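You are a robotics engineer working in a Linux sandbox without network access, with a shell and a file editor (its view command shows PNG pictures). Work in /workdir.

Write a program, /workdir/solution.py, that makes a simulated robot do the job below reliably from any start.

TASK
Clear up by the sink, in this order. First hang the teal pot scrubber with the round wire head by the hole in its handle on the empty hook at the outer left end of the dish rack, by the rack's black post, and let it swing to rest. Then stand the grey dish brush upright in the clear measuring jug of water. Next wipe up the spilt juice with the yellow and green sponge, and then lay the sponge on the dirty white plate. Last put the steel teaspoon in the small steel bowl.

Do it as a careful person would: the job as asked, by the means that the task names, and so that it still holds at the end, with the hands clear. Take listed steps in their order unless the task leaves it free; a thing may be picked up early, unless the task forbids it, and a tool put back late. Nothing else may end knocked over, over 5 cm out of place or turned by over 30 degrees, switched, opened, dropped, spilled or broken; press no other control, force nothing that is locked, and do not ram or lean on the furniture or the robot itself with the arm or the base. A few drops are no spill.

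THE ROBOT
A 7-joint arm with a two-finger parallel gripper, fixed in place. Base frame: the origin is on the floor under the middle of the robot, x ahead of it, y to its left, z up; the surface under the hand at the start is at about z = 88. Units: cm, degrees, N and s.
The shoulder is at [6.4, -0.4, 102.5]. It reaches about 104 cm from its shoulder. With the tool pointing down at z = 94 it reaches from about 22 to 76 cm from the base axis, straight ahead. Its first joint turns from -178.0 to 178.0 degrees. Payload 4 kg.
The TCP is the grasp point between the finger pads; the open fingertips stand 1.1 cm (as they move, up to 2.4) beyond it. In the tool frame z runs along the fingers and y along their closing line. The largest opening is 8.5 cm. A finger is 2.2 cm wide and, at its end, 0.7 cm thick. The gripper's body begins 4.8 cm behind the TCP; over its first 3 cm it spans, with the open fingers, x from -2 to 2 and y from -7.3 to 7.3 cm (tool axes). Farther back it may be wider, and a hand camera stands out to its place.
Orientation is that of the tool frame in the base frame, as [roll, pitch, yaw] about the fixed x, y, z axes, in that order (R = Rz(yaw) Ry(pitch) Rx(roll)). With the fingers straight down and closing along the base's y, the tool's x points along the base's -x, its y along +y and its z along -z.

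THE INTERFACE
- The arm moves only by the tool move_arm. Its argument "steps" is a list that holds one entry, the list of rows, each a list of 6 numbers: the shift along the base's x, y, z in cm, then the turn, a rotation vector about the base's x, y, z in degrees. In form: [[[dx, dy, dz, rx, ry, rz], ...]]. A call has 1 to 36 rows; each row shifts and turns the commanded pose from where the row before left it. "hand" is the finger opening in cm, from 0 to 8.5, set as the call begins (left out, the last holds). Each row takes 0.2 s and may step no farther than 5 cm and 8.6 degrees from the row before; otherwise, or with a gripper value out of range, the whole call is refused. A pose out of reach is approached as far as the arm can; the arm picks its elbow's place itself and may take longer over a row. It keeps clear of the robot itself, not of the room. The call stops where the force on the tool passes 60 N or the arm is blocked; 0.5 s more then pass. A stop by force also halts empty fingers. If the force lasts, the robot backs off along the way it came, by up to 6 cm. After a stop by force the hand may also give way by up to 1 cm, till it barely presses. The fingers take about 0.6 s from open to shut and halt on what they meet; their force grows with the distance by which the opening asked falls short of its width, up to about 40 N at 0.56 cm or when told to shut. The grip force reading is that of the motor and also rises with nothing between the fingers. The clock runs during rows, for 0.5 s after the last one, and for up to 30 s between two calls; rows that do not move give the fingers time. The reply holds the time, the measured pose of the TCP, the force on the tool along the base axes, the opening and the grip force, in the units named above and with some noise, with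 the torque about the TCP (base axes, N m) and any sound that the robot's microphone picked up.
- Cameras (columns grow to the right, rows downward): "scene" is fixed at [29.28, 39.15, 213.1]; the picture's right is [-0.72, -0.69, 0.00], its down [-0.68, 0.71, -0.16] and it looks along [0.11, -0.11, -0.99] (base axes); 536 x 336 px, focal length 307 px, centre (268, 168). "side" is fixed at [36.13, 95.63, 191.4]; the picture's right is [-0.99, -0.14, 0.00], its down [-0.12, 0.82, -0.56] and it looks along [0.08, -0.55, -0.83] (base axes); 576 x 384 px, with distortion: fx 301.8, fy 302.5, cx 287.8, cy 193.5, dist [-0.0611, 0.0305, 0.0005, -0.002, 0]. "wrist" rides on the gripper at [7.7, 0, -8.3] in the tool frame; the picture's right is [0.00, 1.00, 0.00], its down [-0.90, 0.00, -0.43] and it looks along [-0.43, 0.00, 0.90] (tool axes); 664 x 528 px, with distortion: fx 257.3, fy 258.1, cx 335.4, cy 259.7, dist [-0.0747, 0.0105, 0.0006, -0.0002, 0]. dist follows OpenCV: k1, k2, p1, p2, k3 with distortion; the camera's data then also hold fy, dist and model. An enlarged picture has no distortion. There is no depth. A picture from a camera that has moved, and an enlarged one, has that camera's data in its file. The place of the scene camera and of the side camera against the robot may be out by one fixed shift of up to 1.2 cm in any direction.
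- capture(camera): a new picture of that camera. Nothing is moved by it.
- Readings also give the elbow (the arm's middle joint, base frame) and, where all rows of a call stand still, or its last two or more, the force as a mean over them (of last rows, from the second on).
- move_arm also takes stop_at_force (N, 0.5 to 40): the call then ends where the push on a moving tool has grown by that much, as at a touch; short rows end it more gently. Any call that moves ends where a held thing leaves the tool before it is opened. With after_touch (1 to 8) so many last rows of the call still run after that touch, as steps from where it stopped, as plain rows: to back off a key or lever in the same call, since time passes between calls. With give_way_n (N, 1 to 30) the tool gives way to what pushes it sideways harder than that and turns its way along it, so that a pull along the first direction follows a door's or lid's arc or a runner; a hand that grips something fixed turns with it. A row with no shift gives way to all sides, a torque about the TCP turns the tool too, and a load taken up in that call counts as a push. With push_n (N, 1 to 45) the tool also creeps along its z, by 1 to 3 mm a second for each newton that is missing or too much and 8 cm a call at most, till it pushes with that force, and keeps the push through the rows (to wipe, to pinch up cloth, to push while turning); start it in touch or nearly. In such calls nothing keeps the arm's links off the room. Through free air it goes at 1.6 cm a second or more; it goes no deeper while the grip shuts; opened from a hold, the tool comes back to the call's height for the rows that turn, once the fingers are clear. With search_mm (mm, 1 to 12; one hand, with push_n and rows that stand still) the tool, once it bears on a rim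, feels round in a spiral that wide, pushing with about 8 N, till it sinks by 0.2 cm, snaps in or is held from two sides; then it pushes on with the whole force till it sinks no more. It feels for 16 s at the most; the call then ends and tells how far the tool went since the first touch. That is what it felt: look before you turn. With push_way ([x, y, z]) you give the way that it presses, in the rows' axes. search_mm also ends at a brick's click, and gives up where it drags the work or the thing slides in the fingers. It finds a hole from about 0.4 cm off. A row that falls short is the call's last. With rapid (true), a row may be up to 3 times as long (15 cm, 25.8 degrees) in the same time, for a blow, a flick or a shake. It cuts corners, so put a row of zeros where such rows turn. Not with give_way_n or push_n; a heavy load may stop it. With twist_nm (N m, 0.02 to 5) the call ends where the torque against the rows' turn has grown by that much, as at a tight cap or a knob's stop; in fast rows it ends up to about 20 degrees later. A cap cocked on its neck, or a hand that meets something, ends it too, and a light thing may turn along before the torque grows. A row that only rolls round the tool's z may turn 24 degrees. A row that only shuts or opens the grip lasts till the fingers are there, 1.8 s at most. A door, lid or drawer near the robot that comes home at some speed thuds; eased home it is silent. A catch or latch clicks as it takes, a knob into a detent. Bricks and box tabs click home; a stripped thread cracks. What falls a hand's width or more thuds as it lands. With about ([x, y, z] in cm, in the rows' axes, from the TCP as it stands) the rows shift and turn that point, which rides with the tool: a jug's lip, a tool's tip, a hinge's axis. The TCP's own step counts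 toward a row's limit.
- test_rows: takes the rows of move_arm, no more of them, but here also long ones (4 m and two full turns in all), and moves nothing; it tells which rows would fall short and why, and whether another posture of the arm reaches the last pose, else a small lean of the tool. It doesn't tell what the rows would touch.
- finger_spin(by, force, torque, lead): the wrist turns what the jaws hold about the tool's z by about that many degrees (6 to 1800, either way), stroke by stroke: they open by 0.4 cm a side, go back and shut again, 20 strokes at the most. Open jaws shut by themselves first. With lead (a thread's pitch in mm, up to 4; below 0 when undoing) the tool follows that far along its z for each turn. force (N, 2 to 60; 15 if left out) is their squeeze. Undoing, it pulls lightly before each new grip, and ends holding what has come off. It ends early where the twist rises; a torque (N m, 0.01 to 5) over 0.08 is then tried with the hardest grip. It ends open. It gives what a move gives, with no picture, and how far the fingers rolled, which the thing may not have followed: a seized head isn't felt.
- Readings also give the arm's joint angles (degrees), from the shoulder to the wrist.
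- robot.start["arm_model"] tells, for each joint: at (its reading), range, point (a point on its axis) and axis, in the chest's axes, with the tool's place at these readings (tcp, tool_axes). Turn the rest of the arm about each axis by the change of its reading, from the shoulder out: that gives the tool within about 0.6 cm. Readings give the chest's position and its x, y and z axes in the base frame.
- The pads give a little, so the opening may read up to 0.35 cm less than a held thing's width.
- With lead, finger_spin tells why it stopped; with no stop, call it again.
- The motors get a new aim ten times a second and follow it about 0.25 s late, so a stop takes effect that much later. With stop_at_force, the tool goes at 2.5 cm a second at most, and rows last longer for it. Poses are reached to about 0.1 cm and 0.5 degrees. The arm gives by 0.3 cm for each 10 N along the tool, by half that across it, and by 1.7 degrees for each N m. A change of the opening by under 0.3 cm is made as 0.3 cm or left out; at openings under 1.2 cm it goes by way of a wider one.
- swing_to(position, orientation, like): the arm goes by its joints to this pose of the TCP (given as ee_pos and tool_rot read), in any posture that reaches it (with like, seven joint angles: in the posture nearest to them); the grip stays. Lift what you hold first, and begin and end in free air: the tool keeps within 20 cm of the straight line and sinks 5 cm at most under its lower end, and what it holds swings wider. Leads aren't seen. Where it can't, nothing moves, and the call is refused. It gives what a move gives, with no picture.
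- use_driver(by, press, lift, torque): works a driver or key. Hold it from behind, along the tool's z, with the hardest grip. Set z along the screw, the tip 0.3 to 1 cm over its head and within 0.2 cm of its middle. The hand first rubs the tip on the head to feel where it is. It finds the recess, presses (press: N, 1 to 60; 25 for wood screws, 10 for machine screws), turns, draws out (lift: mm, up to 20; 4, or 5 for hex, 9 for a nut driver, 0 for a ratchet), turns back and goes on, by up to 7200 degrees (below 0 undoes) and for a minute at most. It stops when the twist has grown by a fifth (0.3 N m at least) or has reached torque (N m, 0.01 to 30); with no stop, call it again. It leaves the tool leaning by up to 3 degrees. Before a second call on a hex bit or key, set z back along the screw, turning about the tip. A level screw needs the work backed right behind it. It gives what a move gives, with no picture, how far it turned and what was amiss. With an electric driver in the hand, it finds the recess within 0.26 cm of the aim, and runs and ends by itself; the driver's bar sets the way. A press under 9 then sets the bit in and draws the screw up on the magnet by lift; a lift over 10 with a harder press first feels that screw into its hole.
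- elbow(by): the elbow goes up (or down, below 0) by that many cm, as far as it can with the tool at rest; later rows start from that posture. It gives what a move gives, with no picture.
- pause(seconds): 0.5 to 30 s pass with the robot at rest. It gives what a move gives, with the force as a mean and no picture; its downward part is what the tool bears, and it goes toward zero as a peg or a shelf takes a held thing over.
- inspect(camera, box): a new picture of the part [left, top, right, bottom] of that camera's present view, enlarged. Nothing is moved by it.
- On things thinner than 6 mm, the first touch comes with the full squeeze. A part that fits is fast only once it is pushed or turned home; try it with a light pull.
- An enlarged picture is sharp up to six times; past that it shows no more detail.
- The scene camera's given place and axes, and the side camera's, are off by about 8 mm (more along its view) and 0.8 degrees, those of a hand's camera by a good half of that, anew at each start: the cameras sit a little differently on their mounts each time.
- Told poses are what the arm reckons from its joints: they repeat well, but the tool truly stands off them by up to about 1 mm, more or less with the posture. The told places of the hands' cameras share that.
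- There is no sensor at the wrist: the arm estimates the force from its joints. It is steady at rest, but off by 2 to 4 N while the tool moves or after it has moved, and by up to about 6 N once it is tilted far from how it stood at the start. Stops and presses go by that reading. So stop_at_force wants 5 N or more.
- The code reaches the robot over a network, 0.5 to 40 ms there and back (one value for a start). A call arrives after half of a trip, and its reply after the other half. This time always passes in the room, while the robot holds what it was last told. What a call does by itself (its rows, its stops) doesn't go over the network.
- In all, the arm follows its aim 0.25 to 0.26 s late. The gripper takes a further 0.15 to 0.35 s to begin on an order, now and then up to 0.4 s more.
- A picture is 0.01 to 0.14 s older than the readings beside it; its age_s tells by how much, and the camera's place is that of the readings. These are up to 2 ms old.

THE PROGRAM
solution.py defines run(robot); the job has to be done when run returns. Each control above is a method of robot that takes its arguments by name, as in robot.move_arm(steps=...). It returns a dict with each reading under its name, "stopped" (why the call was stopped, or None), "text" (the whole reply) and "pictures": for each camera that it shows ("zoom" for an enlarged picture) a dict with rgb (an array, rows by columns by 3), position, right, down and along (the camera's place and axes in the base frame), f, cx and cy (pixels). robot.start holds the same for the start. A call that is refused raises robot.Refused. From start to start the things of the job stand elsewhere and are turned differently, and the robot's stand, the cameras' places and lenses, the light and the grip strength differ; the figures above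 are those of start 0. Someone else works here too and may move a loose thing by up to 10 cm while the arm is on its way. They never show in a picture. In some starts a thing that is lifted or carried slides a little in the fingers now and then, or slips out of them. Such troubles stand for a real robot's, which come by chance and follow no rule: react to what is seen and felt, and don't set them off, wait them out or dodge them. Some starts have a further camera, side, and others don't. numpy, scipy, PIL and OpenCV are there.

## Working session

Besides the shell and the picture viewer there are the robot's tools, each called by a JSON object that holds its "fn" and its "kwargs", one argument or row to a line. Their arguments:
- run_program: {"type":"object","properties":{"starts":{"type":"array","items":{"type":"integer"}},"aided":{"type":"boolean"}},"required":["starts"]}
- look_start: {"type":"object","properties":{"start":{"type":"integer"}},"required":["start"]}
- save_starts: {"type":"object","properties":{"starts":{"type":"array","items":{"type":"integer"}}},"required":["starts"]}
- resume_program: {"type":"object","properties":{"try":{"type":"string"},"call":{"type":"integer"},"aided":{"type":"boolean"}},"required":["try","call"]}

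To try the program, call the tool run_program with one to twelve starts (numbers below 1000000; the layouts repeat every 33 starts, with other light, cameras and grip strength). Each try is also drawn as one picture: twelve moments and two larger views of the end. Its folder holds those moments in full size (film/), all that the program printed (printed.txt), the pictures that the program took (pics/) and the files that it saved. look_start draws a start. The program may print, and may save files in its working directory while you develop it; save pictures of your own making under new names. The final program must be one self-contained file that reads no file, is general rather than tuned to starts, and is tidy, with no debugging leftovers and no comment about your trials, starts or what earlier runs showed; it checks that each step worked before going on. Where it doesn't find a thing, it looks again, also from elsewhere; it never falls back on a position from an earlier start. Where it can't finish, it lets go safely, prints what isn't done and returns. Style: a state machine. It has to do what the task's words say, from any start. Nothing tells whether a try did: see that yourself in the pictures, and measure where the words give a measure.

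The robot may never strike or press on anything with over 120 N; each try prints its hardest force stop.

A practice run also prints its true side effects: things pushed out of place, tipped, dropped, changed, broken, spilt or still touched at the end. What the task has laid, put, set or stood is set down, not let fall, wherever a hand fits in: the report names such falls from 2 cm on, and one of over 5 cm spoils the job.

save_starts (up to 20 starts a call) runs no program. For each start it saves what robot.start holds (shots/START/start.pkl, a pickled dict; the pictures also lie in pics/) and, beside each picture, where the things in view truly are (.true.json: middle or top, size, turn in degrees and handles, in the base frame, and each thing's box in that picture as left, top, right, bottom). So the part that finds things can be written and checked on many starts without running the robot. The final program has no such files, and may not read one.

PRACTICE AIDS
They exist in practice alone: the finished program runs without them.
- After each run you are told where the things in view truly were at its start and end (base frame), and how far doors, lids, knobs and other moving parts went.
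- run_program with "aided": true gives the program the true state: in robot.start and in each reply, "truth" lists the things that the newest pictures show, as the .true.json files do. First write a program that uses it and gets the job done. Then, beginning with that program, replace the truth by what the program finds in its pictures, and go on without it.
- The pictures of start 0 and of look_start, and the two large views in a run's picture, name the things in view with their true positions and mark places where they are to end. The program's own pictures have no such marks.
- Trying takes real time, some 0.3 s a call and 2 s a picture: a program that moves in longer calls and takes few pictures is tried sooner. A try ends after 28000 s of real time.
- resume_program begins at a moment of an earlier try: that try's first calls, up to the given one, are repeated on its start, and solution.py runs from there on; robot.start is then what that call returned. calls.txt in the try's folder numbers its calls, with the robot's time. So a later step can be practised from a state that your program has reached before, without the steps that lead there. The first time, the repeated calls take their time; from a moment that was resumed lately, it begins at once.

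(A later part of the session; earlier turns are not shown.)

View /workdir/view/a.png

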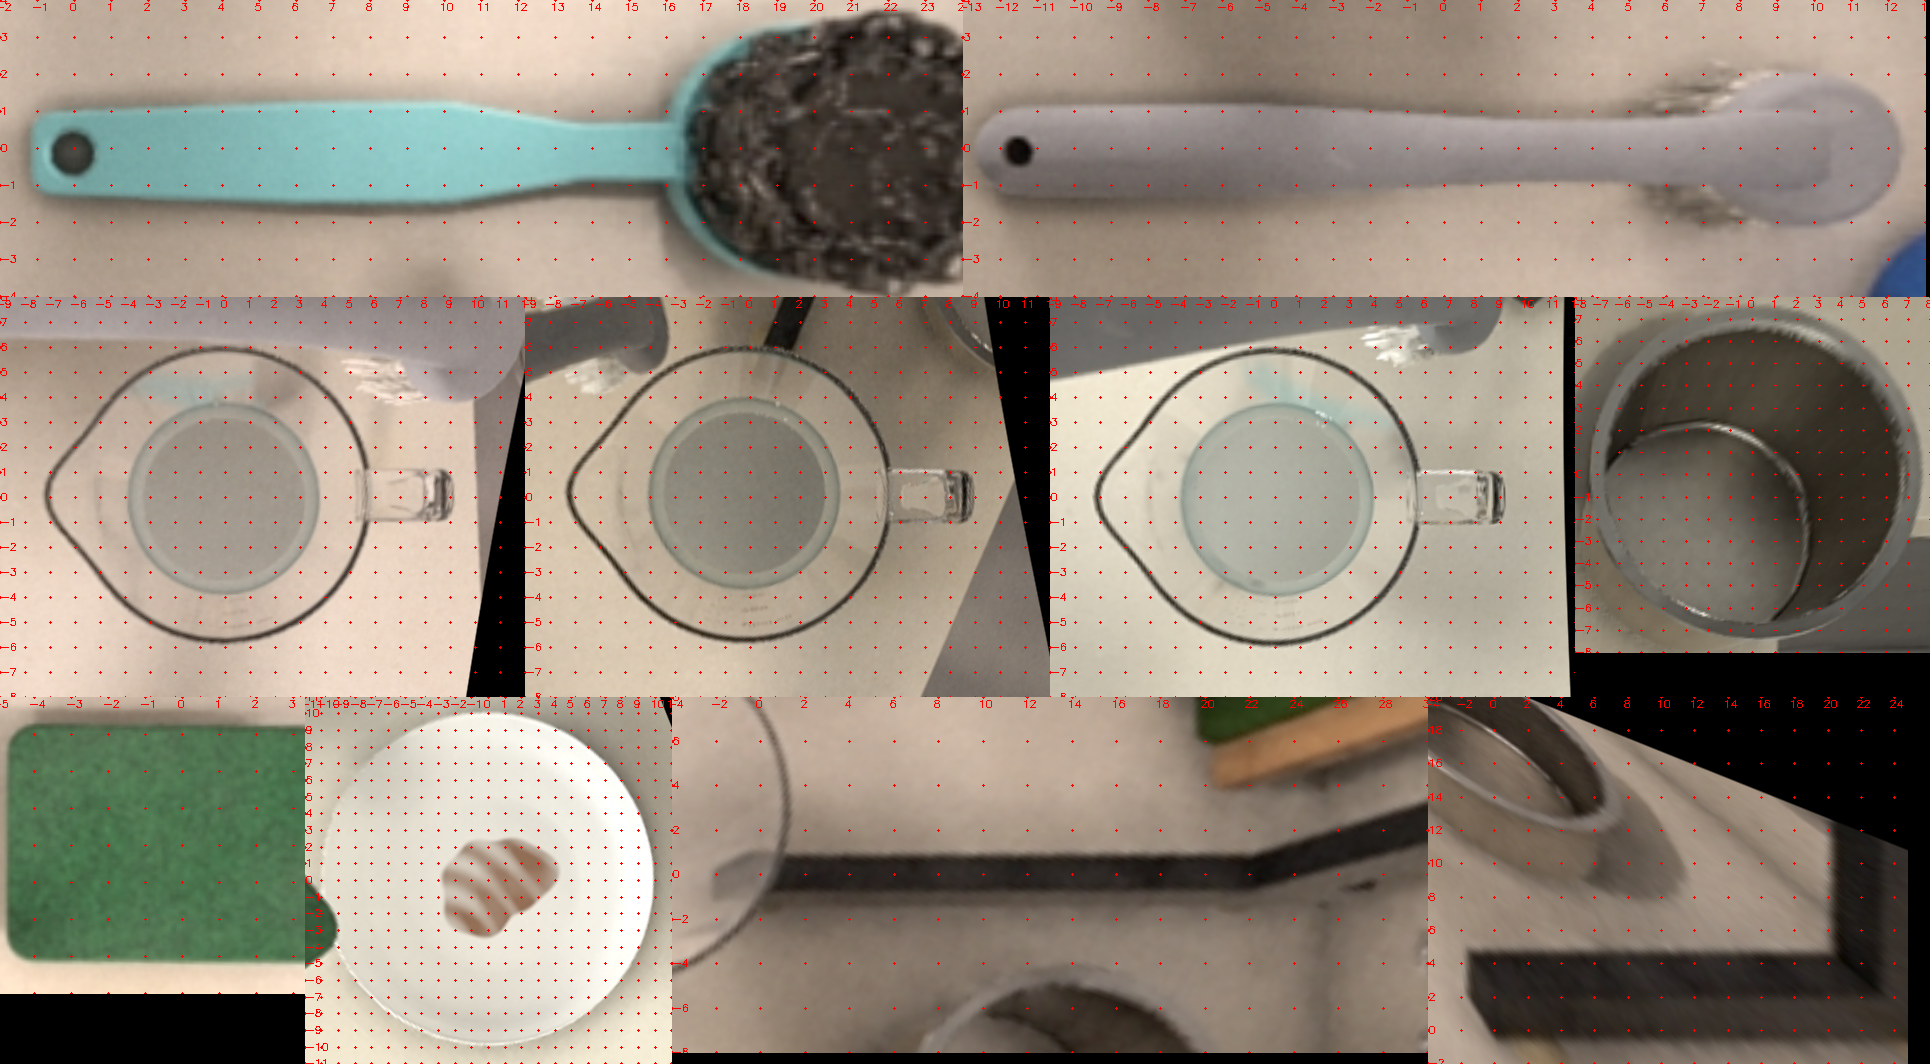

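```bash
cd /workdir && wc -l src/* dev/*.py && cat src/10_geometry.py src/20_arm.py
```

```text
  104 src/10_geometry.py
  338 src/20_arm.py
  177 src/30_things.py
   79 src/35_pictures.py
  459 src/50_job.py
   37 dev/calib.py
    9 dev/dbg2.py
   12 dev/dbg3.py
    9 dev/dbg_path.py
   46 dev/ds.py
   11 dev/exp1.py
   26 dev/exp2.py
   14 dev/exp3.py
   21 dev/exp_common.py
   61 dev/fake.py
   11 dev/fing.py
   24 dev/fing2.py
   24 dev/fing3.py
   25 dev/geo.py
   70 dev/lib0.py
   66 dev/mech.py
   67 dev/mech2.py
   11 dev/mont.py
   29 dev/room.py
   12 dev/show.py
   16 dev/survey_run.py
   29 dev/truth_run.py
   70 dev/truth_sight.py
   26 dev/vis.py
 1883 total
import itertools
from dataclasses import dataclass
from enum import Enum, auto
from functools import cached_property

import cv2
import numpy as np
from scipy import ndimage
from scipy.spatial.transform import Rotation

COUNTER = 88.0
X, Y, Z = np.eye(3)


class Trouble(Exception):
    """A step did not work; the state machine decides how to go on."""


# ---------------------------------------------------------------- geometry

def unit(v):
    v = np.asarray(v, float)
    return v / np.maximum(np.linalg.norm(v, axis=-1, keepdims=True), 1e-9)


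def pose(position=(0, 0, 0), axes=np.eye(3)):
    frame = np.eye(4)
    frame[:3, :3], frame[:3, 3] = axes, position
    return frame


def turn(axis, degrees):
    return pose(axes=Rotation.from_rotvec(np.asarray(axis, float) * degrees, degrees=True).as_matrix())


def shift(x=0.0, y=0.0, z=0.0):
    return pose((x, y, z))


def inverse(frame):
    return np.linalg.inv(frame)


def carry(frame, points):
    """The points of a frame (or of a stack of frames) in the outer axes."""
    points = np.asarray(points, float)
    if points.ndim == 1:
        return frame[..., :3, :3] @ points + frame[..., :3, 3]
    return points @ np.swapaxes(frame[..., :3, :3], -1, -2) + frame[..., None, :3, 3]


def heading(v):
    return float(np.degrees(np.arctan2(v[1], v[0])))


def wrap(degrees):
    return (degrees + 180) % 360 - 180


def between(a, b, share):
    """The frame so far along the straight way from a to b."""
    swing = Rotation.from_matrix(b[:3, :3] @ a[:3, :3].T).as_rotvec()
    return pose(a[:3, 3] + share * (b[:3, 3] - a[:3, 3]),
                Rotation.from_rotvec(share * swing).as_matrix() @ a[:3, :3])


def apart(a, b):
    """Distance (cm) and angle (degrees) between two frames."""
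    angle = Rotation.from_matrix(b[:3, :3] @ a[:3, :3].T).magnitude()
    return float(np.linalg.norm(b[:3, 3] - a[:3, 3])), float(np.degrees(angle))


def along(corners, step, weights=1.0):
    """The corners of a polyline, with points between them at most a step apart."""
    corners = np.asarray(corners, float)
    pieces = [np.linspace(a, b, int(np.linalg.norm((b - a) * weights) / step) + 1, endpoint=False)
              for a, b in zip(corners, corners[1:])]
    return np.vstack([*pieces, corners[-1]])


def circle(radius, z=0.0, count=60, x=0.0):
    angle = np.arange(count) * 2 * np.pi / count
    return np.column_stack([x + radius * np.cos(angle), radius * np.sin(angle), np.full(count, z)])


def lattice(*ranges):
    return np.array(list(itertools.product(*ranges)), float)


def climb(score, start, steps, rounds=5):
    """Pattern search for the greatest score, which rates a stack of parameter rows."""
    moves = lattice(*[(0, -1, 1)] * len(start))
    best, steps = np.array(start, float), np.array(steps, float)
    for _ in range(rounds):
        for _ in range(12):
            rated = score(best + moves * steps)
            pick = int(np.argmax(rated))
            best = best + moves[pick] * steps
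            if pick == 0:
                break
        steps = steps / 2
    return best, float(rated[pick])


# ---------------------------------------------------------------- the arm and its surroundings

DOWN = pose(axes=np.diag([1.0, -1.0, -1.0]))
CAMERA = pose((7.7, 0, -8.3), np.column_stack([(0, 1, 0), (-0.9028, 0, -0.4301), (-0.4301, 0, 0.9028)]))
WIDE_OPEN = 8.5
PAD_BALLS = 6
LEVER = np.array([2, 2, 1.5, 1.5, 0.8, 1.0, 0.4])


def fingertip(opening):
    """How far the fingertips stand beyond the TCP at this opening."""
    return min(2.4, np.sqrt(5.715 ** 2 - (opening / 2 - 0.49) ** 2) - 3.2)


def pad_corners(opening):
    return lattice((-1.1, 1.1), (-opening / 2 - 0.7, opening / 2 + 0.7), (fingertip(opening),))


def hand_balls(opening):
    """Balls (x, y, z, radius) in the tool frame that cover the hand; the pads come first."""
    half, tip = opening / 2, fingertip(opening)
    paired = [(0.5, half + 0.4, tip - 0.7, 0.7), (-0.5, half + 0.4, tip - 0.7, 0.7),
              (0, half + 0.6, tip - 2.4, 1.2), (0, half + 1.5, tip - 4.8, 1.7),
              (0, 4.4 + 0.12 * opening, -6.8, 2.0), (5.3, 2.6, -16, 2.6)]
    single = [(0, 0, -7.5, 3.4), (0, 0, -11.5, 4.2), (0, 0, -16, 4.3), (0, 0, -21, 4.3), (0, 0, -26, 5.5),
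              (0, 0, -31, 6.5), (8.2, 0, -9.4, 2.2), (5, 0, -9.5, 1.8)]
    return np.array([(x, side * y, z, r) for x, y, z, r in paired for side in (1, -1)] + single)


class Kinematics:
    """The arm's joints, in radians; every method takes a stack of postures or poses."""

    def __init__(self, start):
        model = start["arm_model"]
        chest = pose(start["chest position"], np.array(start["chest axes"]).T)
        self.zero = np.radians(model["at"])
        self.low, self.high = (np.radians(model["range"]) + np.radians([5, -5])).T
        self.points = carry(chest, model["point"])
        self.axes = unit(np.array(model["axis"]) @ chest[:3, :3].T)
        self.tool = tool_pose(start)
        self.shoulder = self.points[1]
        self.upper, self.fore, self.hand = np.linalg.norm(
            np.diff([*self.points[[1, 3, 5]], self.tool[:3, 3]], axis=0), axis=1)

    def forward(self, postures):
        """The tool's frames, and a point and the axis of each joint."""
        count = len(postures)
        moved = np.tile(np.eye(4), (count, 1, 1))
        points, axes = np.empty((2, count, 7, 3))
        for joint, (point, axis) in enumerate(zip(self.points, self.axes)):
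            points[:, joint], axes[:, joint] = carry(moved, point), moved[:, :3, :3] @ axis
            angle = (postures[:, joint] - self.zero[joint])[:, None, None]
            cross = np.cross(np.eye(3), axis)
            step = np.tile(np.eye(4), (count, 1, 1))
            step[:, :3, :3] += np.sin(angle) * cross + (1 - np.cos(angle)) * (cross @ cross)
            step[:, :3, 3] = point - step[:, :3, :3] @ point
            moved = moved @ step
        return moved @ self.tool, points, axes

    def track(self, frames, postures, rounds=25):
        """The postures near the given ones that reach the frames, and which of them do."""
        for _ in range(rounds):
            tools, points, axes = self.forward(postures)
            swing = Rotation.from_matrix(frames[:, :3, :3] @ np.swapaxes(tools[:, :3, :3], 1, 2)).as_rotvec()
            miss = np.hstack([(frames[:, :3, 3] - tools[:, :3, 3]) / 30, swing])
            reached = np.abs(miss).max(axis=1) < 2e-3
            if reached.all():
                break
            rates = np.concatenate([np.cross(axes, tools[:, None, :3, 3] - points) / 30, axes], axis=2)
            pull = np.linalg.solve(np.swapaxes(rates, 1, 2) @ rates + 1e-3 * np.eye(6), miss[..., None])
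            step = (rates @ pull)[..., 0]
            step /= np.maximum(1, np.abs(step).max(axis=1, keepdims=True) / 0.3)
            postures = np.clip(postures + step, self.low, self.high)
        return postures, reached

    def solve(self, frames, bend):
        """Postures with the elbow up and the wrist bent to the given side (1 or -1)."""
        reach = frames[:, :3, 3] - self.hand * frames[:, :3, 2] - self.shoulder
        span = np.clip(np.linalg.norm(reach, axis=1), 25, self.upper + self.fore - 0.2)
        postures = np.zeros((len(frames), 7))
        postures[:, 0] = np.arctan2(reach[:, 1], reach[:, 0])
        postures[:, 1] = (np.arctan2(np.hypot(reach[:, 0], reach[:, 1]), reach[:, 2])
                          - np.arccos((self.upper ** 2 + span ** 2 - self.fore ** 2) / (2 * self.upper * span)))
        postures[:, 3] = np.arccos((span ** 2 - self.upper ** 2 - self.fore ** 2) / (2 * self.upper * self.fore))

        def angle(axis, a, b):
            return np.arctan2(np.sum(axis * np.cross(a, b), axis=1), np.sum(a * b, axis=1))

        tools, _, axes = self.forward(postures)
        hinge = bend * unit(np.cross(tools[:, :3, 2], frames[:, :3, 2]))
        postures[:, 4] = angle(axes[:, 4], axes[:, 5], hinge)
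        postures[:, 5] = angle(hinge, tools[:, :3, 2], frames[:, :3, 2])
        tools, _, axes = self.forward(postures)
        postures[:, 6] = angle(axes[:, 6], tools[:, :3, 0], frames[:, :3, 0])
        return self.track(frames, np.clip(postures, self.low, self.high))


@dataclass
class Block:
    """An upright prism with rounded corners, or only its wall."""
    frame: np.ndarray
    half: tuple
    radius: float
    bottom: float
    top: float
    hollow: bool = False

    def gap(self, points):
        local = (points[..., :2] - self.frame[:2, 3]) @ self.frame[:2, :2]
        side = np.linalg.norm(np.maximum(np.abs(local) - self.half, 0), axis=-1) - self.radius
        if self.hollow:
            side = np.abs(side)
        level = np.maximum(self.bottom - points[..., 2], points[..., 2] - self.top)
        return np.hypot(np.maximum(side, 0), np.maximum(level, 0))


def box(frame, xs, ys, zs):
    middle = frame @ shift(np.mean(xs), np.mean(ys))
    return Block(middle, (np.ptp(xs) / 2, np.ptp(ys) / 2), 0.0, *zs)


@dataclass
class Balls:
    balls: np.ndarray

    def gap(self, points):
        return (np.linalg.norm(points[..., None, :] - self.balls[:, :3], axis=-1) - self.balls[:, 3]).min(axis=-1)


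@dataclass
class Several:
    parts: tuple

    def gap(self, points):
        return np.min([part.gap(points) for part in self.parts], axis=0)


class Planner:
    """Finds postures and paths that keep the arm, and what it holds, off the obstacles."""

    def __init__(self, kinematics):
        self.kinematics = kinematics
        self.obstacles = {"counter": box(pose(), (-300, 300), (-300, 300), (0, COUNTER)),
                          "mast": Block(shift(-3, 18), (0, 0), 3.0, 0, 150),
                          "mast head": Block(shift(0, 17), (5, 5), 2.0, 150, 160)}
        self.random = np.random.default_rng(0)

    def clearance(self, postures, opening, load=(), touching=()):
        """The least gap of each posture. Pads and load may come up to what is named in touching."""
        tools, joints, _ = self.kinematics.forward(postures)
        balls = np.vstack([np.reshape(load, (-1, 4)), hand_balls(opening)])
        points = carry(tools, balls[:, :3])
        shoulder, elbow, wrist = joints[:, 1:2], joints[:, 3:4], joints[:, 5:6]
        share = np.clip(np.sum((points - shoulder) * (elbow - shoulder), axis=2) / self.kinematics.upper ** 2, 0, 1)
        own = np.linalg.norm(points - shoulder - share[..., None] * (elbow - shoulder), axis=2) - 6.5
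        column = Block(pose(self.kinematics.points[0]), (0, 0), 6.0, 0, self.kinematics.shoulder[2])
        least = (np.minimum(own, column.gap(points)) - balls[:, 3]).min(axis=1)
        links = [elbow + t * (wrist - elbow) for t in (0, 0.3, 0.55, 0.8)] + [shoulder + 0.7 * (elbow - shoulder)]
        points = np.concatenate([points, *links], axis=1)
        radii = np.r_[balls[:, 3], 7.5, 5.5, 4.8, 5.5, 6.0]
        for name, obstacle in self.obstacles.items():
            first = len(load) + PAD_BALLS if name in touching else 0
            least = np.minimum(least, (obstacle.gap(points[:, first:]) - radii[first:]).min(axis=1))
        return least

    def rate(self, ways, near, opening, load=(), touching=()):
        """The first posture and the cost of each way (a row of tool frames); infinite where it is barred."""
        ways = np.asarray(ways)
        firsts, costs = np.zeros((len(ways), 7)), np.full(len(ways), np.inf)
        for bend in (1, -1):
            first, able = self.kinematics.solve(ways[:, 0], bend)
            alive = np.flatnonzero(able)
            postures, gap, cost = first[alive], np.inf, 0.25 * np.abs(first[alive] - near).max(axis=1)
            for step in range(ways.shape[1]):
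                if not len(alive):
                    break
                onward, able = self.kinematics.track(ways[alive, step], postures, 12)
                cost += np.maximum(np.abs(onward - postures).max(axis=1) - 0.9, 0) + self.strain(onward) / 2
                gap = np.minimum(gap, self.clearance(onward, opening, load, touching))
                able &= gap > -0.4
                alive, postures, gap, cost = alive[able], onward[able], gap[able], cost[able]
            cost = cost + 0.15 * np.maximum(3.5 - gap, 0) ** 2
            better = cost < costs[alive]
            firsts[alive[better]], costs[alive[better]] = first[alive[better]], cost[better]
        return firsts, costs

    def strain(self, postures):
        """A cost for nearness to the joints' ends and for an elbow that is swung aside."""
        slack = np.minimum(postures - self.kinematics.low, self.kinematics.high - postures)
        return np.sum(np.maximum(1 - slack / 0.2, 0) ** 2, axis=1) + 0.3 * postures[:, 2] ** 2

    def path(self, start, goal, opening, load):
        """Postures that lead from start to goal, with as wide a margin as can be found."""
        ends = np.array([start, goal])
        at_ends = self.clearance(ends, opening, load) - 0.4

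        def advance(a, b):
            """The postures from a toward b, as far as they keep the margin, and whether that is all the way."""
            postures = np.linspace(a, b, int(np.abs(b - a).max() / 0.04) + 2)[1:]
            away = np.maximum(np.linalg.norm((postures[:, None] - ends) * LEVER, axis=2) - 0.1, 0)
            good = self.clearance(postures, opening, load) >= np.minimum(margin, (at_ends + margin * away).min(axis=1))
            return postures[np.logical_and.accumulate(good)], good.all()

        for margin, count in ((3.0, 200), (2.0, 400), (1.0, 800)):
            if advance(start, goal)[1]:
                return [goal]
            rough = self.grow(ends, self.scatter(ends, count // 2), advance)
            if rough is not None:
                for _ in range(3):
                    rough, smooth = along(rough, 0.15, LEVER)[::-1], []
                    while len(rough) > 1:
                        smooth.append(rough[0])
                        rough = rough[next(i for i in range(len(rough) - 1, 0, -1)
                                           if i == 1 or advance(rough[0], rough[i])[1]):]
                    rough = [*smooth, rough[0]]
                return rough[-2::-1]
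        raise Trouble("no clear path")

    def scatter(self, ends, count):
        """Random postures: with the tool drawn back from either end, and between such."""
        tools, random = self.kinematics.forward(ends)[0], self.random
        frames = [shift(*random.normal(0, 6, 3)) @ backed(tools[i % 2], *random.uniform(0, 20, 2))
                  @ turn(random.normal(size=3), 15) for i in range(count)]
        near = self.kinematics.track(np.array(frames), np.tile(ends, (count // 2, 1)), 10)[0]
        a, b = near[random.integers(count, size=(2, count))]
        spread = random.uniform(0.1, 1, (count, 1)) * (0.7, 0.35, 0.15, 0.6, 0.5, 0.5, 0.6)
        mixed = a + random.random((count, 1)) * (b - a) + random.normal(0, spread)
        return random.permutation(np.vstack([near, np.clip(mixed, self.kinematics.low, self.kinematics.high)]))

    @staticmethod
    def grow(ends, aims, advance):
        """Grows a tree of postures from each end toward the aims, and returns a route once they meet."""
        trees = [[[end]] for end in ends]
        for count, aim in enumerate(aims):
            routes = {}
            for side in (count % 2, 1 - count % 2):
                tips = np.array([route[-1] for route in trees[side]])
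                route = trees[side][int(np.argmin(np.linalg.norm((tips - aim) * LEVER, axis=1)))]
                postures, whole = advance(route[-1], aim)
                if not len(postures):
                    break
                aim = postures[-1 if whole else len(postures) * 2 // 3]
                routes[side] = route + [aim]
                trees[side].append(routes[side])
            else:
                if whole:
                    return routes[0] + routes[1][-2::-1]
        return None


def backed(frames, distance, rise=0.0):
    """Tool frames drawn back along the fingers, and raised."""
    return shift(z=rise) @ frames @ shift(z=-distance)


def tool_pose(reading):
    return pose(reading["ee_pos"], Rotation.from_euler("xyz", reading["tool_rot"], degrees=True).as_matrix())




class Arm:
    """Moves the real arm, keeps its latest readings and knows what it holds."""

    def __init__(self, robot):
        self.robot, self.reading = robot, robot.start
        self.kinematics = Kinematics(robot.start)
        self.planner = Planner(self.kinematics)
        self.held, self.in_hand, self.lost_at = None, pose(), None

    @property
    def tool(self):
        return tool_pose(self.reading)

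    @property
    def posture(self):
        return np.radians(self.reading["joint angles"])

    @property
    def opening(self):
        return float(np.clip(self.reading["grip_width"], 0, WIDE_OPEN))

    @property
    def load(self):
        return self.held.balls_in(self.in_hand) if self.held else ()

    def note(self, reading):
        """Keeps a reply, and tells whether the move was stopped."""
        self.reading = reading
        if self.held and not self.held.fits(self.opening):
            name, self.held = self.held.name, None
            self.lost_at = shift(*(self.tool @ self.in_hand)[:2, 3], COUNTER)
            raise Trouble(f"the {name} slipped out of the fingers")
        return bool(reading["stopped"])

    def pause(self, seconds):
        self.note(self.robot.pause(seconds=seconds))

    def fingers(self, opening):
        self.note(self.robot.move_arm(steps=[[[0.0] * 6]], hand=float(opening)))

    def glide(self, *frames, step=2.5, **options):
        """Goes on straight lines through the frames, and tells whether it was stopped on the way."""
        rows, last = [], self.tool
        for frame in frames:
            distance, angle = apart(last, frame)
            count = int(max(distance / step, angle / (2 * step))) + 1
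            swing = Rotation.from_matrix(frame[:3, :3] @ last[:3, :3].T).as_rotvec(degrees=True)
            rows += [(np.r_[frame[:3, 3] - last[:3, 3], swing] / count).tolist()] * count
            last = frame
        return any(self.note(self.robot.move_arm(steps=[rows[first:first + 36]], **options))
                   for first in range(0, len(rows), 36))

    def go(self, *frames, **options):
        """Glides where nothing is to be touched."""
        if self.glide(*frames, **options):
            raise Trouble(f"the arm was stopped: {self.reading['stopped']}")
        if apart(self.tool, frames[-1])[0] > 1.0:
            raise Trouble("the arm fell short of its goal")

    def travel(self, goal):
        """Goes to a posture by a path that clears all known obstacles."""
        for corner in self.planner.path(self.posture, goal, self.opening, self.load):
            start = self.posture
            pieces = int(np.abs(corner - start).max() / np.radians(45)) + 1
            for posture in np.linspace(start, corner, pieces + 1)[1:]:
                self.swing(posture)

    def swing(self, posture):
        frames = self.kinematics.forward(np.linspace(self.posture, posture, 7)[1:])[0]
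        try:
            stopped = self.note(self.robot.swing_to(
                position=frames[-1, :3, 3].tolist(), like=np.degrees(posture).tolist(),
                orientation=Rotation.from_matrix(frames[-1, :3, :3]).as_euler("xyz", degrees=True).tolist()))
        except self.robot.Refused:
            stopped = self.glide(*frames)
        if stopped:
            raise Trouble(f"the arm was stopped: {self.reading['stopped']}")
```

```bash
cd /workdir && cat src/30_things.py src/35_pictures.py
```

```text
# ---------------------------------------------------------------- the things and the ways to handle them

@dataclass(frozen=True, eq=False)
class Utensil:
    """A thing to be picked up. Its frame lies on the counter, with x toward its working end."""
    name: str
    balls: np.ndarray
    width: float            # where it is gripped
    widths: tuple           # finger openings at which it is held
    spots: tuple            # places along x to grip it, the best first
    tilts: tuple            # of the fingers toward the working end, the best first
    leans: tuple            # of the fingers to the side
    sides: tuple            # where the hand's camera is: 0 over the working end, 180 over the other
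    other_spots: tuple = () # places that do for shifting it
    floor: float = 0.2      # the fingertips' gap to the counter
    squeeze: float = 0.0    # the opening asked for when gripping

    @property
    def opening(self):
        return min(self.width + 2.0, WIDE_OPEN)

    def fits(self, opening):
        return self.widths[0] < opening < self.widths[1]

    def balls_in(self, frame):
        return np.column_stack([carry(frame, self.balls[:, :3]), self.balls[:, 3]])

    def obstacle(self, frame):
        return Balls(self.balls_in(frame))

    def middle(self, spot):
        """The point on the thing's axis at this place along x."""
        return np.array([spot, 0, np.interp(spot, self.balls[:, 0], self.balls[:, 2])])

    def grasps(self, any_hold=False):
        """Tool frames in the thing's frame and their costs; with any_hold, those that only serve to shift it."""
        choices = (self.spots, self.tilts, self.leans, self.sides)
        if any_hold:
            choices = (self.spots + self.other_spots, range(-45, 46, 15), range(-30, 31, 10), (0, 180))
        frames, costs = [], []
        for spot, tilt, lean, side in lattice(*choices):
            frame, middle = turn(X, lean) @ turn(Y, -tilt) @ DOWN @ turn(Z, side), self.middle(spot)
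            corners = carry(frame, pad_corners(self.width + 1.5 * (lean != 0)))[:, 2]
            z = self.floor - min(corners.min(), carry(frame, pad_corners(self.width))[:, 2].min())
            if self.floor + self.width * np.sin(np.radians(abs(lean))) < middle[2] + 0.1:
                x, y = frame[:2, 2] * (middle[2] - z) / frame[2, 2]
                frames.append(shift(spot - x, -y, z) @ frame)
                costs.append(abs(spot - self.spots[0]) / 12 + abs(tilt - self.tilts[0]) / 60 + abs(lean) / 12)
        return np.array(frames), np.array(costs)


@dataclass(frozen=True, eq=False)
class Vessel:
    """A round thing that takes a utensil. Its frame lies on the counter under its middle, x toward any handle."""
    name: str
    radius: float
    height: float
    hollow: bool = False
    spout_to_handle: tuple = ()

    def obstacle(self, frame):
        levels = (COUNTER, COUNTER + self.height)
        parts = [Block(frame, (0, 0), self.radius, *levels, self.hollow)]
        if self.spout_to_handle:
            parts.append(box(frame, self.spout_to_handle, (-1.5, 1.5), levels))
        return Several(parts)


SCRUBBER = Utensil("pot scrubber", np.vstack([along([(0, 0, 0.4, 1.15), (15, 0, 0.4, 1.2)], 2.2), (19.2, 0, 1.4, 3.5)]),
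                   width=2.5, widths=(1.2, 3.2), floor=0.12,
                   spots=(9.3,), tilts=(0, -8, 8), leans=(0,), sides=(180,), other_spots=(5,))
BRUSH = Utensil("dish brush", along([(-11.7, 0, 0.6, 0.9), (-7, 0, 1.3, 1.25), (5, 0, 3, 1), (7.5, 0, 2.1, 2.1),
                                     (10, 0, 2, 2.5)], 2.7),
                width=2.5, widths=(0.9, 3.2),
                spots=(-6.5, -8.5), tilts=(45, 38, 52), leans=(0, -8, 8), sides=(0,), other_spots=(-3, 1, 4.5))
SPONGE = Utensil("sponge", lattice((-2.9, 0, 2.9), (-1.4, 1.4), (1.6,), (1.8,)),
                 width=6.0, widths=(4.3, 6.6), floor=0.9, squeeze=4.3,
                 spots=(0,), tilts=(0, 15, -15, 25, -25, 35, -35, 45, -45), leans=(0, -6, 6), sides=(0, 180))
SPOON = Utensil("teaspoon", np.vstack([along([(-6.5, 0, 0.5, 0.6), (2, 0, 0.7, 0.5)], 1.5), (4.8, 0, 0.7, 1.6)]),
                width=0.8, widths=(0.15, 1.6), floor=0.1,
                spots=(-2.5, -4), tilts=(0, 15, -15, 30), leans=(0,), sides=(0, 180))
JUG = Vessel("measuring jug", 6.0, 14.5, spout_to_handle=(-8.2, 10))
PLATE = Vessel("plate", 10.0, 2.0)
BOWL = Vessel("steel bowl", 6.6, 5.3, hollow=True)

HOOK_WIRE = np.array([(0, 0, 0), (0.9, 0, -0.79), (1.78, 0, -0.79), (2.48, 0, -0.16), (2.48, 0, 3.5)])
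HOOK_ON_RACK = shift(14.8, 0.8, 29.3)
HOLE = shift(z=0.4)


def furniture(rack):
    """The dish rack and what is built round it. Its frame lies on the counter at the free end of its foot."""
    def part(xs, ys, zs):
        return box(rack, xs, ys, COUNTER + np.array(zs))

    return {"wall": part((27.5, 60), (-200, 200), (0, 150)),
            "cupboard": part((-7, 30), (-200, 200), (64, 150)),
            "shelf": part((-1.5, 24), (-80, -0.6), (34, 64)),
            "foot": part((0, 24), (-1, 1), (0, 2.6)),
            "post": part((20.3, 24), (-1, 1), (0, 57)),
            "hanging utensils": part((15.8, 24), (-70, -4.5), (13, 34)),
            "tap": part((-6.5, 24), (-39, -33), (0, 34))}


def on_hook(hook, x, z, pitch, yaw=0.0):
    """The scrubber's frame with its hole at this place from the hook's tip, and its head swung out by pitch."""
    return hook @ shift(x, 0, z) @ turn(Z, yaw) @ turn(Y, 90 + pitch) @ turn(X, 180) @ inverse(HOLE)


def hanging_ways(hook):
    """Scrubber frames that lead its hole over the tip and down the wire, and their costs."""
    choices = lattice((20, 16, 12), (0, -8, 8))
    ways = [[on_hook(hook, -3, 1.1, pitch, yaw), on_hook(hook, -0.33, 0.1, pitch, yaw),
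             on_hook(hook, 0.45, -0.39, pitch, yaw), on_hook(hook, 0.9, -0.7, pitch - 4, yaw),
             on_hook(hook, 1.3, -0.8, 8, yaw), on_hook(hook, 1.3, -1.25, 8, yaw)] for pitch, yaw in choices]
    return np.array(ways), (20 - choices[:, 0]) / 15 + np.abs(choices[:, 1]) / 15


def in_jug(jug, side, roll, offset, height, lean):
    """The brush's frame, head down in the jug and leaning to a side."""
    return jug @ turn(Z, side) @ shift(offset, 0, height) @ turn(Y, 90 + lean) @ turn(X, roll) @ shift(-10, 0, -2)


def standing_ways(jug, bowl):
    """Brush frames from over the jug to leaning on its rim, away from the spout and the bowl, and their costs."""
    choices, ways = lattice(range(-105, 106, 35), range(0, 360, 30), (35, 20)), []
    for side, roll, slant in choices:
        over = in_jug(jug, side, roll, 0, JUG.height + 7, 0)
        ways.append([over @ shift(10, 0, 2) @ turn(Y, -slant) @ shift(-10, 0, -2), over,
                     in_jug(jug, side, roll, 0, 5, 0), in_jug(jug, side, roll, -0.3, 3.0, 21)])
    toward_bowl = np.cos(np.radians(choices[:, 0] - heading(carry(inverse(jug), bowl[:3, 3])) + 30))
    return np.array(ways), np.abs(choices[:, 1] - 180) / 600 + (35 - choices[:, 2]) / 40 + (1 + toward_bowl) / 2


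def in_bowl(bowl, side, roll=0.0, offset=3.0, slope=31):
    """The spoon's frame with its tip on the bowl's bottom and its handle over the rim."""
    return bowl @ turn(Z, side) @ shift(offset, 0, 0.8) @ turn(Y, slope) @ shift(-6.3, 0, -0.5) @ turn(X, roll)


def putting_ways(bowl):
    """Spoon frames from over the bowl down into it, and their costs."""
    choices = lattice(range(0, 360, 15), range(-45, 46, 15), (0, 1))
    lying = np.array([in_bowl(bowl, side, roll, 3 - 1.5 * steep, 31 + 8 * steep) for side, roll, steep in choices])
    ways = np.stack([shift(z=rise) @ lying for rise in (BOWL.height + 2.5, 3, 0)], axis=1)
    return ways, np.abs(choices[:, 1]) / 150 + choices[:, 2] / 5


def laying_ways(spots, height=0.0, pitch=15):
    """Frames of a thing lying flat, from over the spots down onto them and turned every way, and their costs."""
    ways = [[shift(*spot[:2], COUNTER + height + rise) @ turn(Z, yaw) for rise in (9, 0)]
            for spot in spots for yaw in range(0, 360, pitch)]
    return np.array(ways), np.zeros(len(ways))


def wiping_ways(spill):
    """Sponge frames for strokes to and fro in two lanes that cover the spill's points, and their costs."""
    ways = []
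    for yaw in range(0, 360, 15):
        axes = shift(*spill.mean(axis=0)) @ turn(Z, yaw)
        local = carry(inverse(axes), spill)[:, :2]
        middle, half = (local.max(axis=0) + local.min(axis=0)) / 2, np.ptp(local, axis=0) / 2
        lane, stroke = max(half[0] - 3, 0.5), max(half[1] + 0.5, 3)
        ways.append([axes @ shift(*middle) @ shift(x * lane, y * stroke, z)
                     for x, y, z in ((0, 0, 9), (0, 0, 0), (-1, -1, 0), (-1, 1, 0), (1, 1, 0), (1, -1, 0))])
    return np.array(ways), np.zeros(len(ways))


def views(point, distances, holding):
    """Tool frames from which the hand's camera sees a point clear of the fingers, and their costs."""
    choices = lattice(range(0, 360, 45), range(-135, 136, 45), (0, 20, 40), distances)
    choices = choices[(choices[:, 2] > 0) | (choices[:, 0] == 0)]
    aim = turn(X, -24) @ turn(Y, -18) if holding else turn(X, -10)
    frames = [shift(*point) @ turn(Z, azimuth) @ turn(Y, -slant) @ DOWN @ turn(Z, 90 + roll + 180 * (slant == 0 == roll))
              @ shift(z=-distance) @ aim @ inverse(CAMERA) for azimuth, roll, slant, distance in choices]
    return np.array(frames)[:, None], choices[:, 2] / 50 + np.abs(choices[:, 3] - distances[0]) / 30


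# ---------------------------------------------------------------- pictures

def edge_field(image):
    """The direction of the edge at each pixel, as the cosine and sine of its double; 0 where there is no edge."""
    image = cv2.GaussianBlur(image, (0, 0), 0.8)
    du, dv = cv2.Sobel(image, -1, 1, 0), cv2.Sobel(image, -1, 0, 1)
    uu, vv, uv = (du * du).sum(axis=2), (dv * dv).sum(axis=2), (du * dv).sum(axis=2)
    strength = uu + vv
    grain = 8 * np.percentile(strength[strength > 0], 35) + 1e-3
    sharp = np.dstack([vv - uu, -2 * uv]) / (cv2.dilate(strength, np.ones((3, 3))) + grain)[..., None]
    return (0.6 * sharp + 1.1 * cv2.GaussianBlur(sharp, (0, 0), 2.0)).astype(np.float32)


def doubled(directions):
    u, v = directions[..., 0], directions[..., 1]
    return np.stack([u * u - v * v, 2 * u * v], axis=-1) / (u * u + v * v + 1e-12)[..., None]


def line(corners, step=0.5):
    """An outline along a polyline: rows of a point, a direction and, for a rod, its radius (a fourth column)."""
    rows = along(corners, step)
    middles, directions = (rows[1:] + rows[:-1]) / 2, unit(np.diff(rows[:, :3], axis=0))
    if rows.shape[1] == 3:
        return np.column_stack([middles, directions, np.zeros(len(middles))])
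    return np.vstack([np.column_stack([middles[:, :3], directions, side * middles[:, 3]]) for side in (1, -1)])


def ring(radius, z, x=0.0, count=48):
    points = circle(radius, z, count, x)
    return line([*points, points[0]], np.inf)


def mirrored(outline):
    return np.vstack([outline, outline * (1, -1, 1, 1, -1, 1, 1)])


class Picture:
    """A picture of the hand's camera, with the camera's true frame and a mask of what the hand hides."""

    def __init__(self, data, mounting):
        told = pose(data["position"], np.column_stack([data["right"], data["down"], data["along"]]))
        self.tool = told @ inverse(CAMERA)
        self.frame = self.tool @ mounting
        self.place = self.frame[:3, 3]
        self.focal, self.centre = np.array([data["f"], data.get("fy", data["f"])]), (data["cx"], data["cy"])
        self.distortion = data.get("dist", np.zeros(5))
        self.light = np.log(np.asarray(data["rgb"], np.float32) + 16)
        self.clear = np.ones(self.light.shape[:2], np.float32)

    @cached_property
    def edges(self):
        return edge_field(self.light)

    def project(self, points):
        local = (points - self.place) @ self.frame[:3, :3]
        x, y = np.clip(np.moveaxis(local[..., :2] / np.maximum(local[..., 2:], 1e-3), -1, 0), -2.5, 2.5)
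        k1, k2, p1, p2, k3 = self.distortion
        r = x * x + y * y
        grown = 1 + r * (k1 + r * (k2 + r * k3)) + 2 * (p1 * y + p2 * x)
        return np.stack([x * grown + p2 * r, y * grown + p1 * r], axis=-1) * self.focal + self.centre

    @staticmethod
    def sample(layer, pixels):
        return cv2.remap(layer, pixels.astype(np.float32), None, cv2.INTER_LINEAR)

    def hide(self, points):
        """Masks what lies behind the hull of these points."""
        cv2.fillConvexPoly(self.clear, cv2.convexHull(self.project(points).astype(np.int32)), 0.0)

    def trace(self, frames, outline):
        """For each frame and point of an outline, how well an edge runs along it, and whether it is in view."""
        points, directions = carry(frames, outline[:, :3]), outline[:, 3:6] @ np.swapaxes(frames[:, :3, :3], 1, 2)
        points = points + outline[:, 6:] * unit(np.cross(directions, points - self.place))
        pixels = self.project(points)
        wanted = doubled(self.project(points + 0.05 * directions) - pixels)
        clear = self.sample(self.clear, pixels)
        return clear * np.sum(self.sample(self.edges, pixels) * wanted, axis=-1), clear
```

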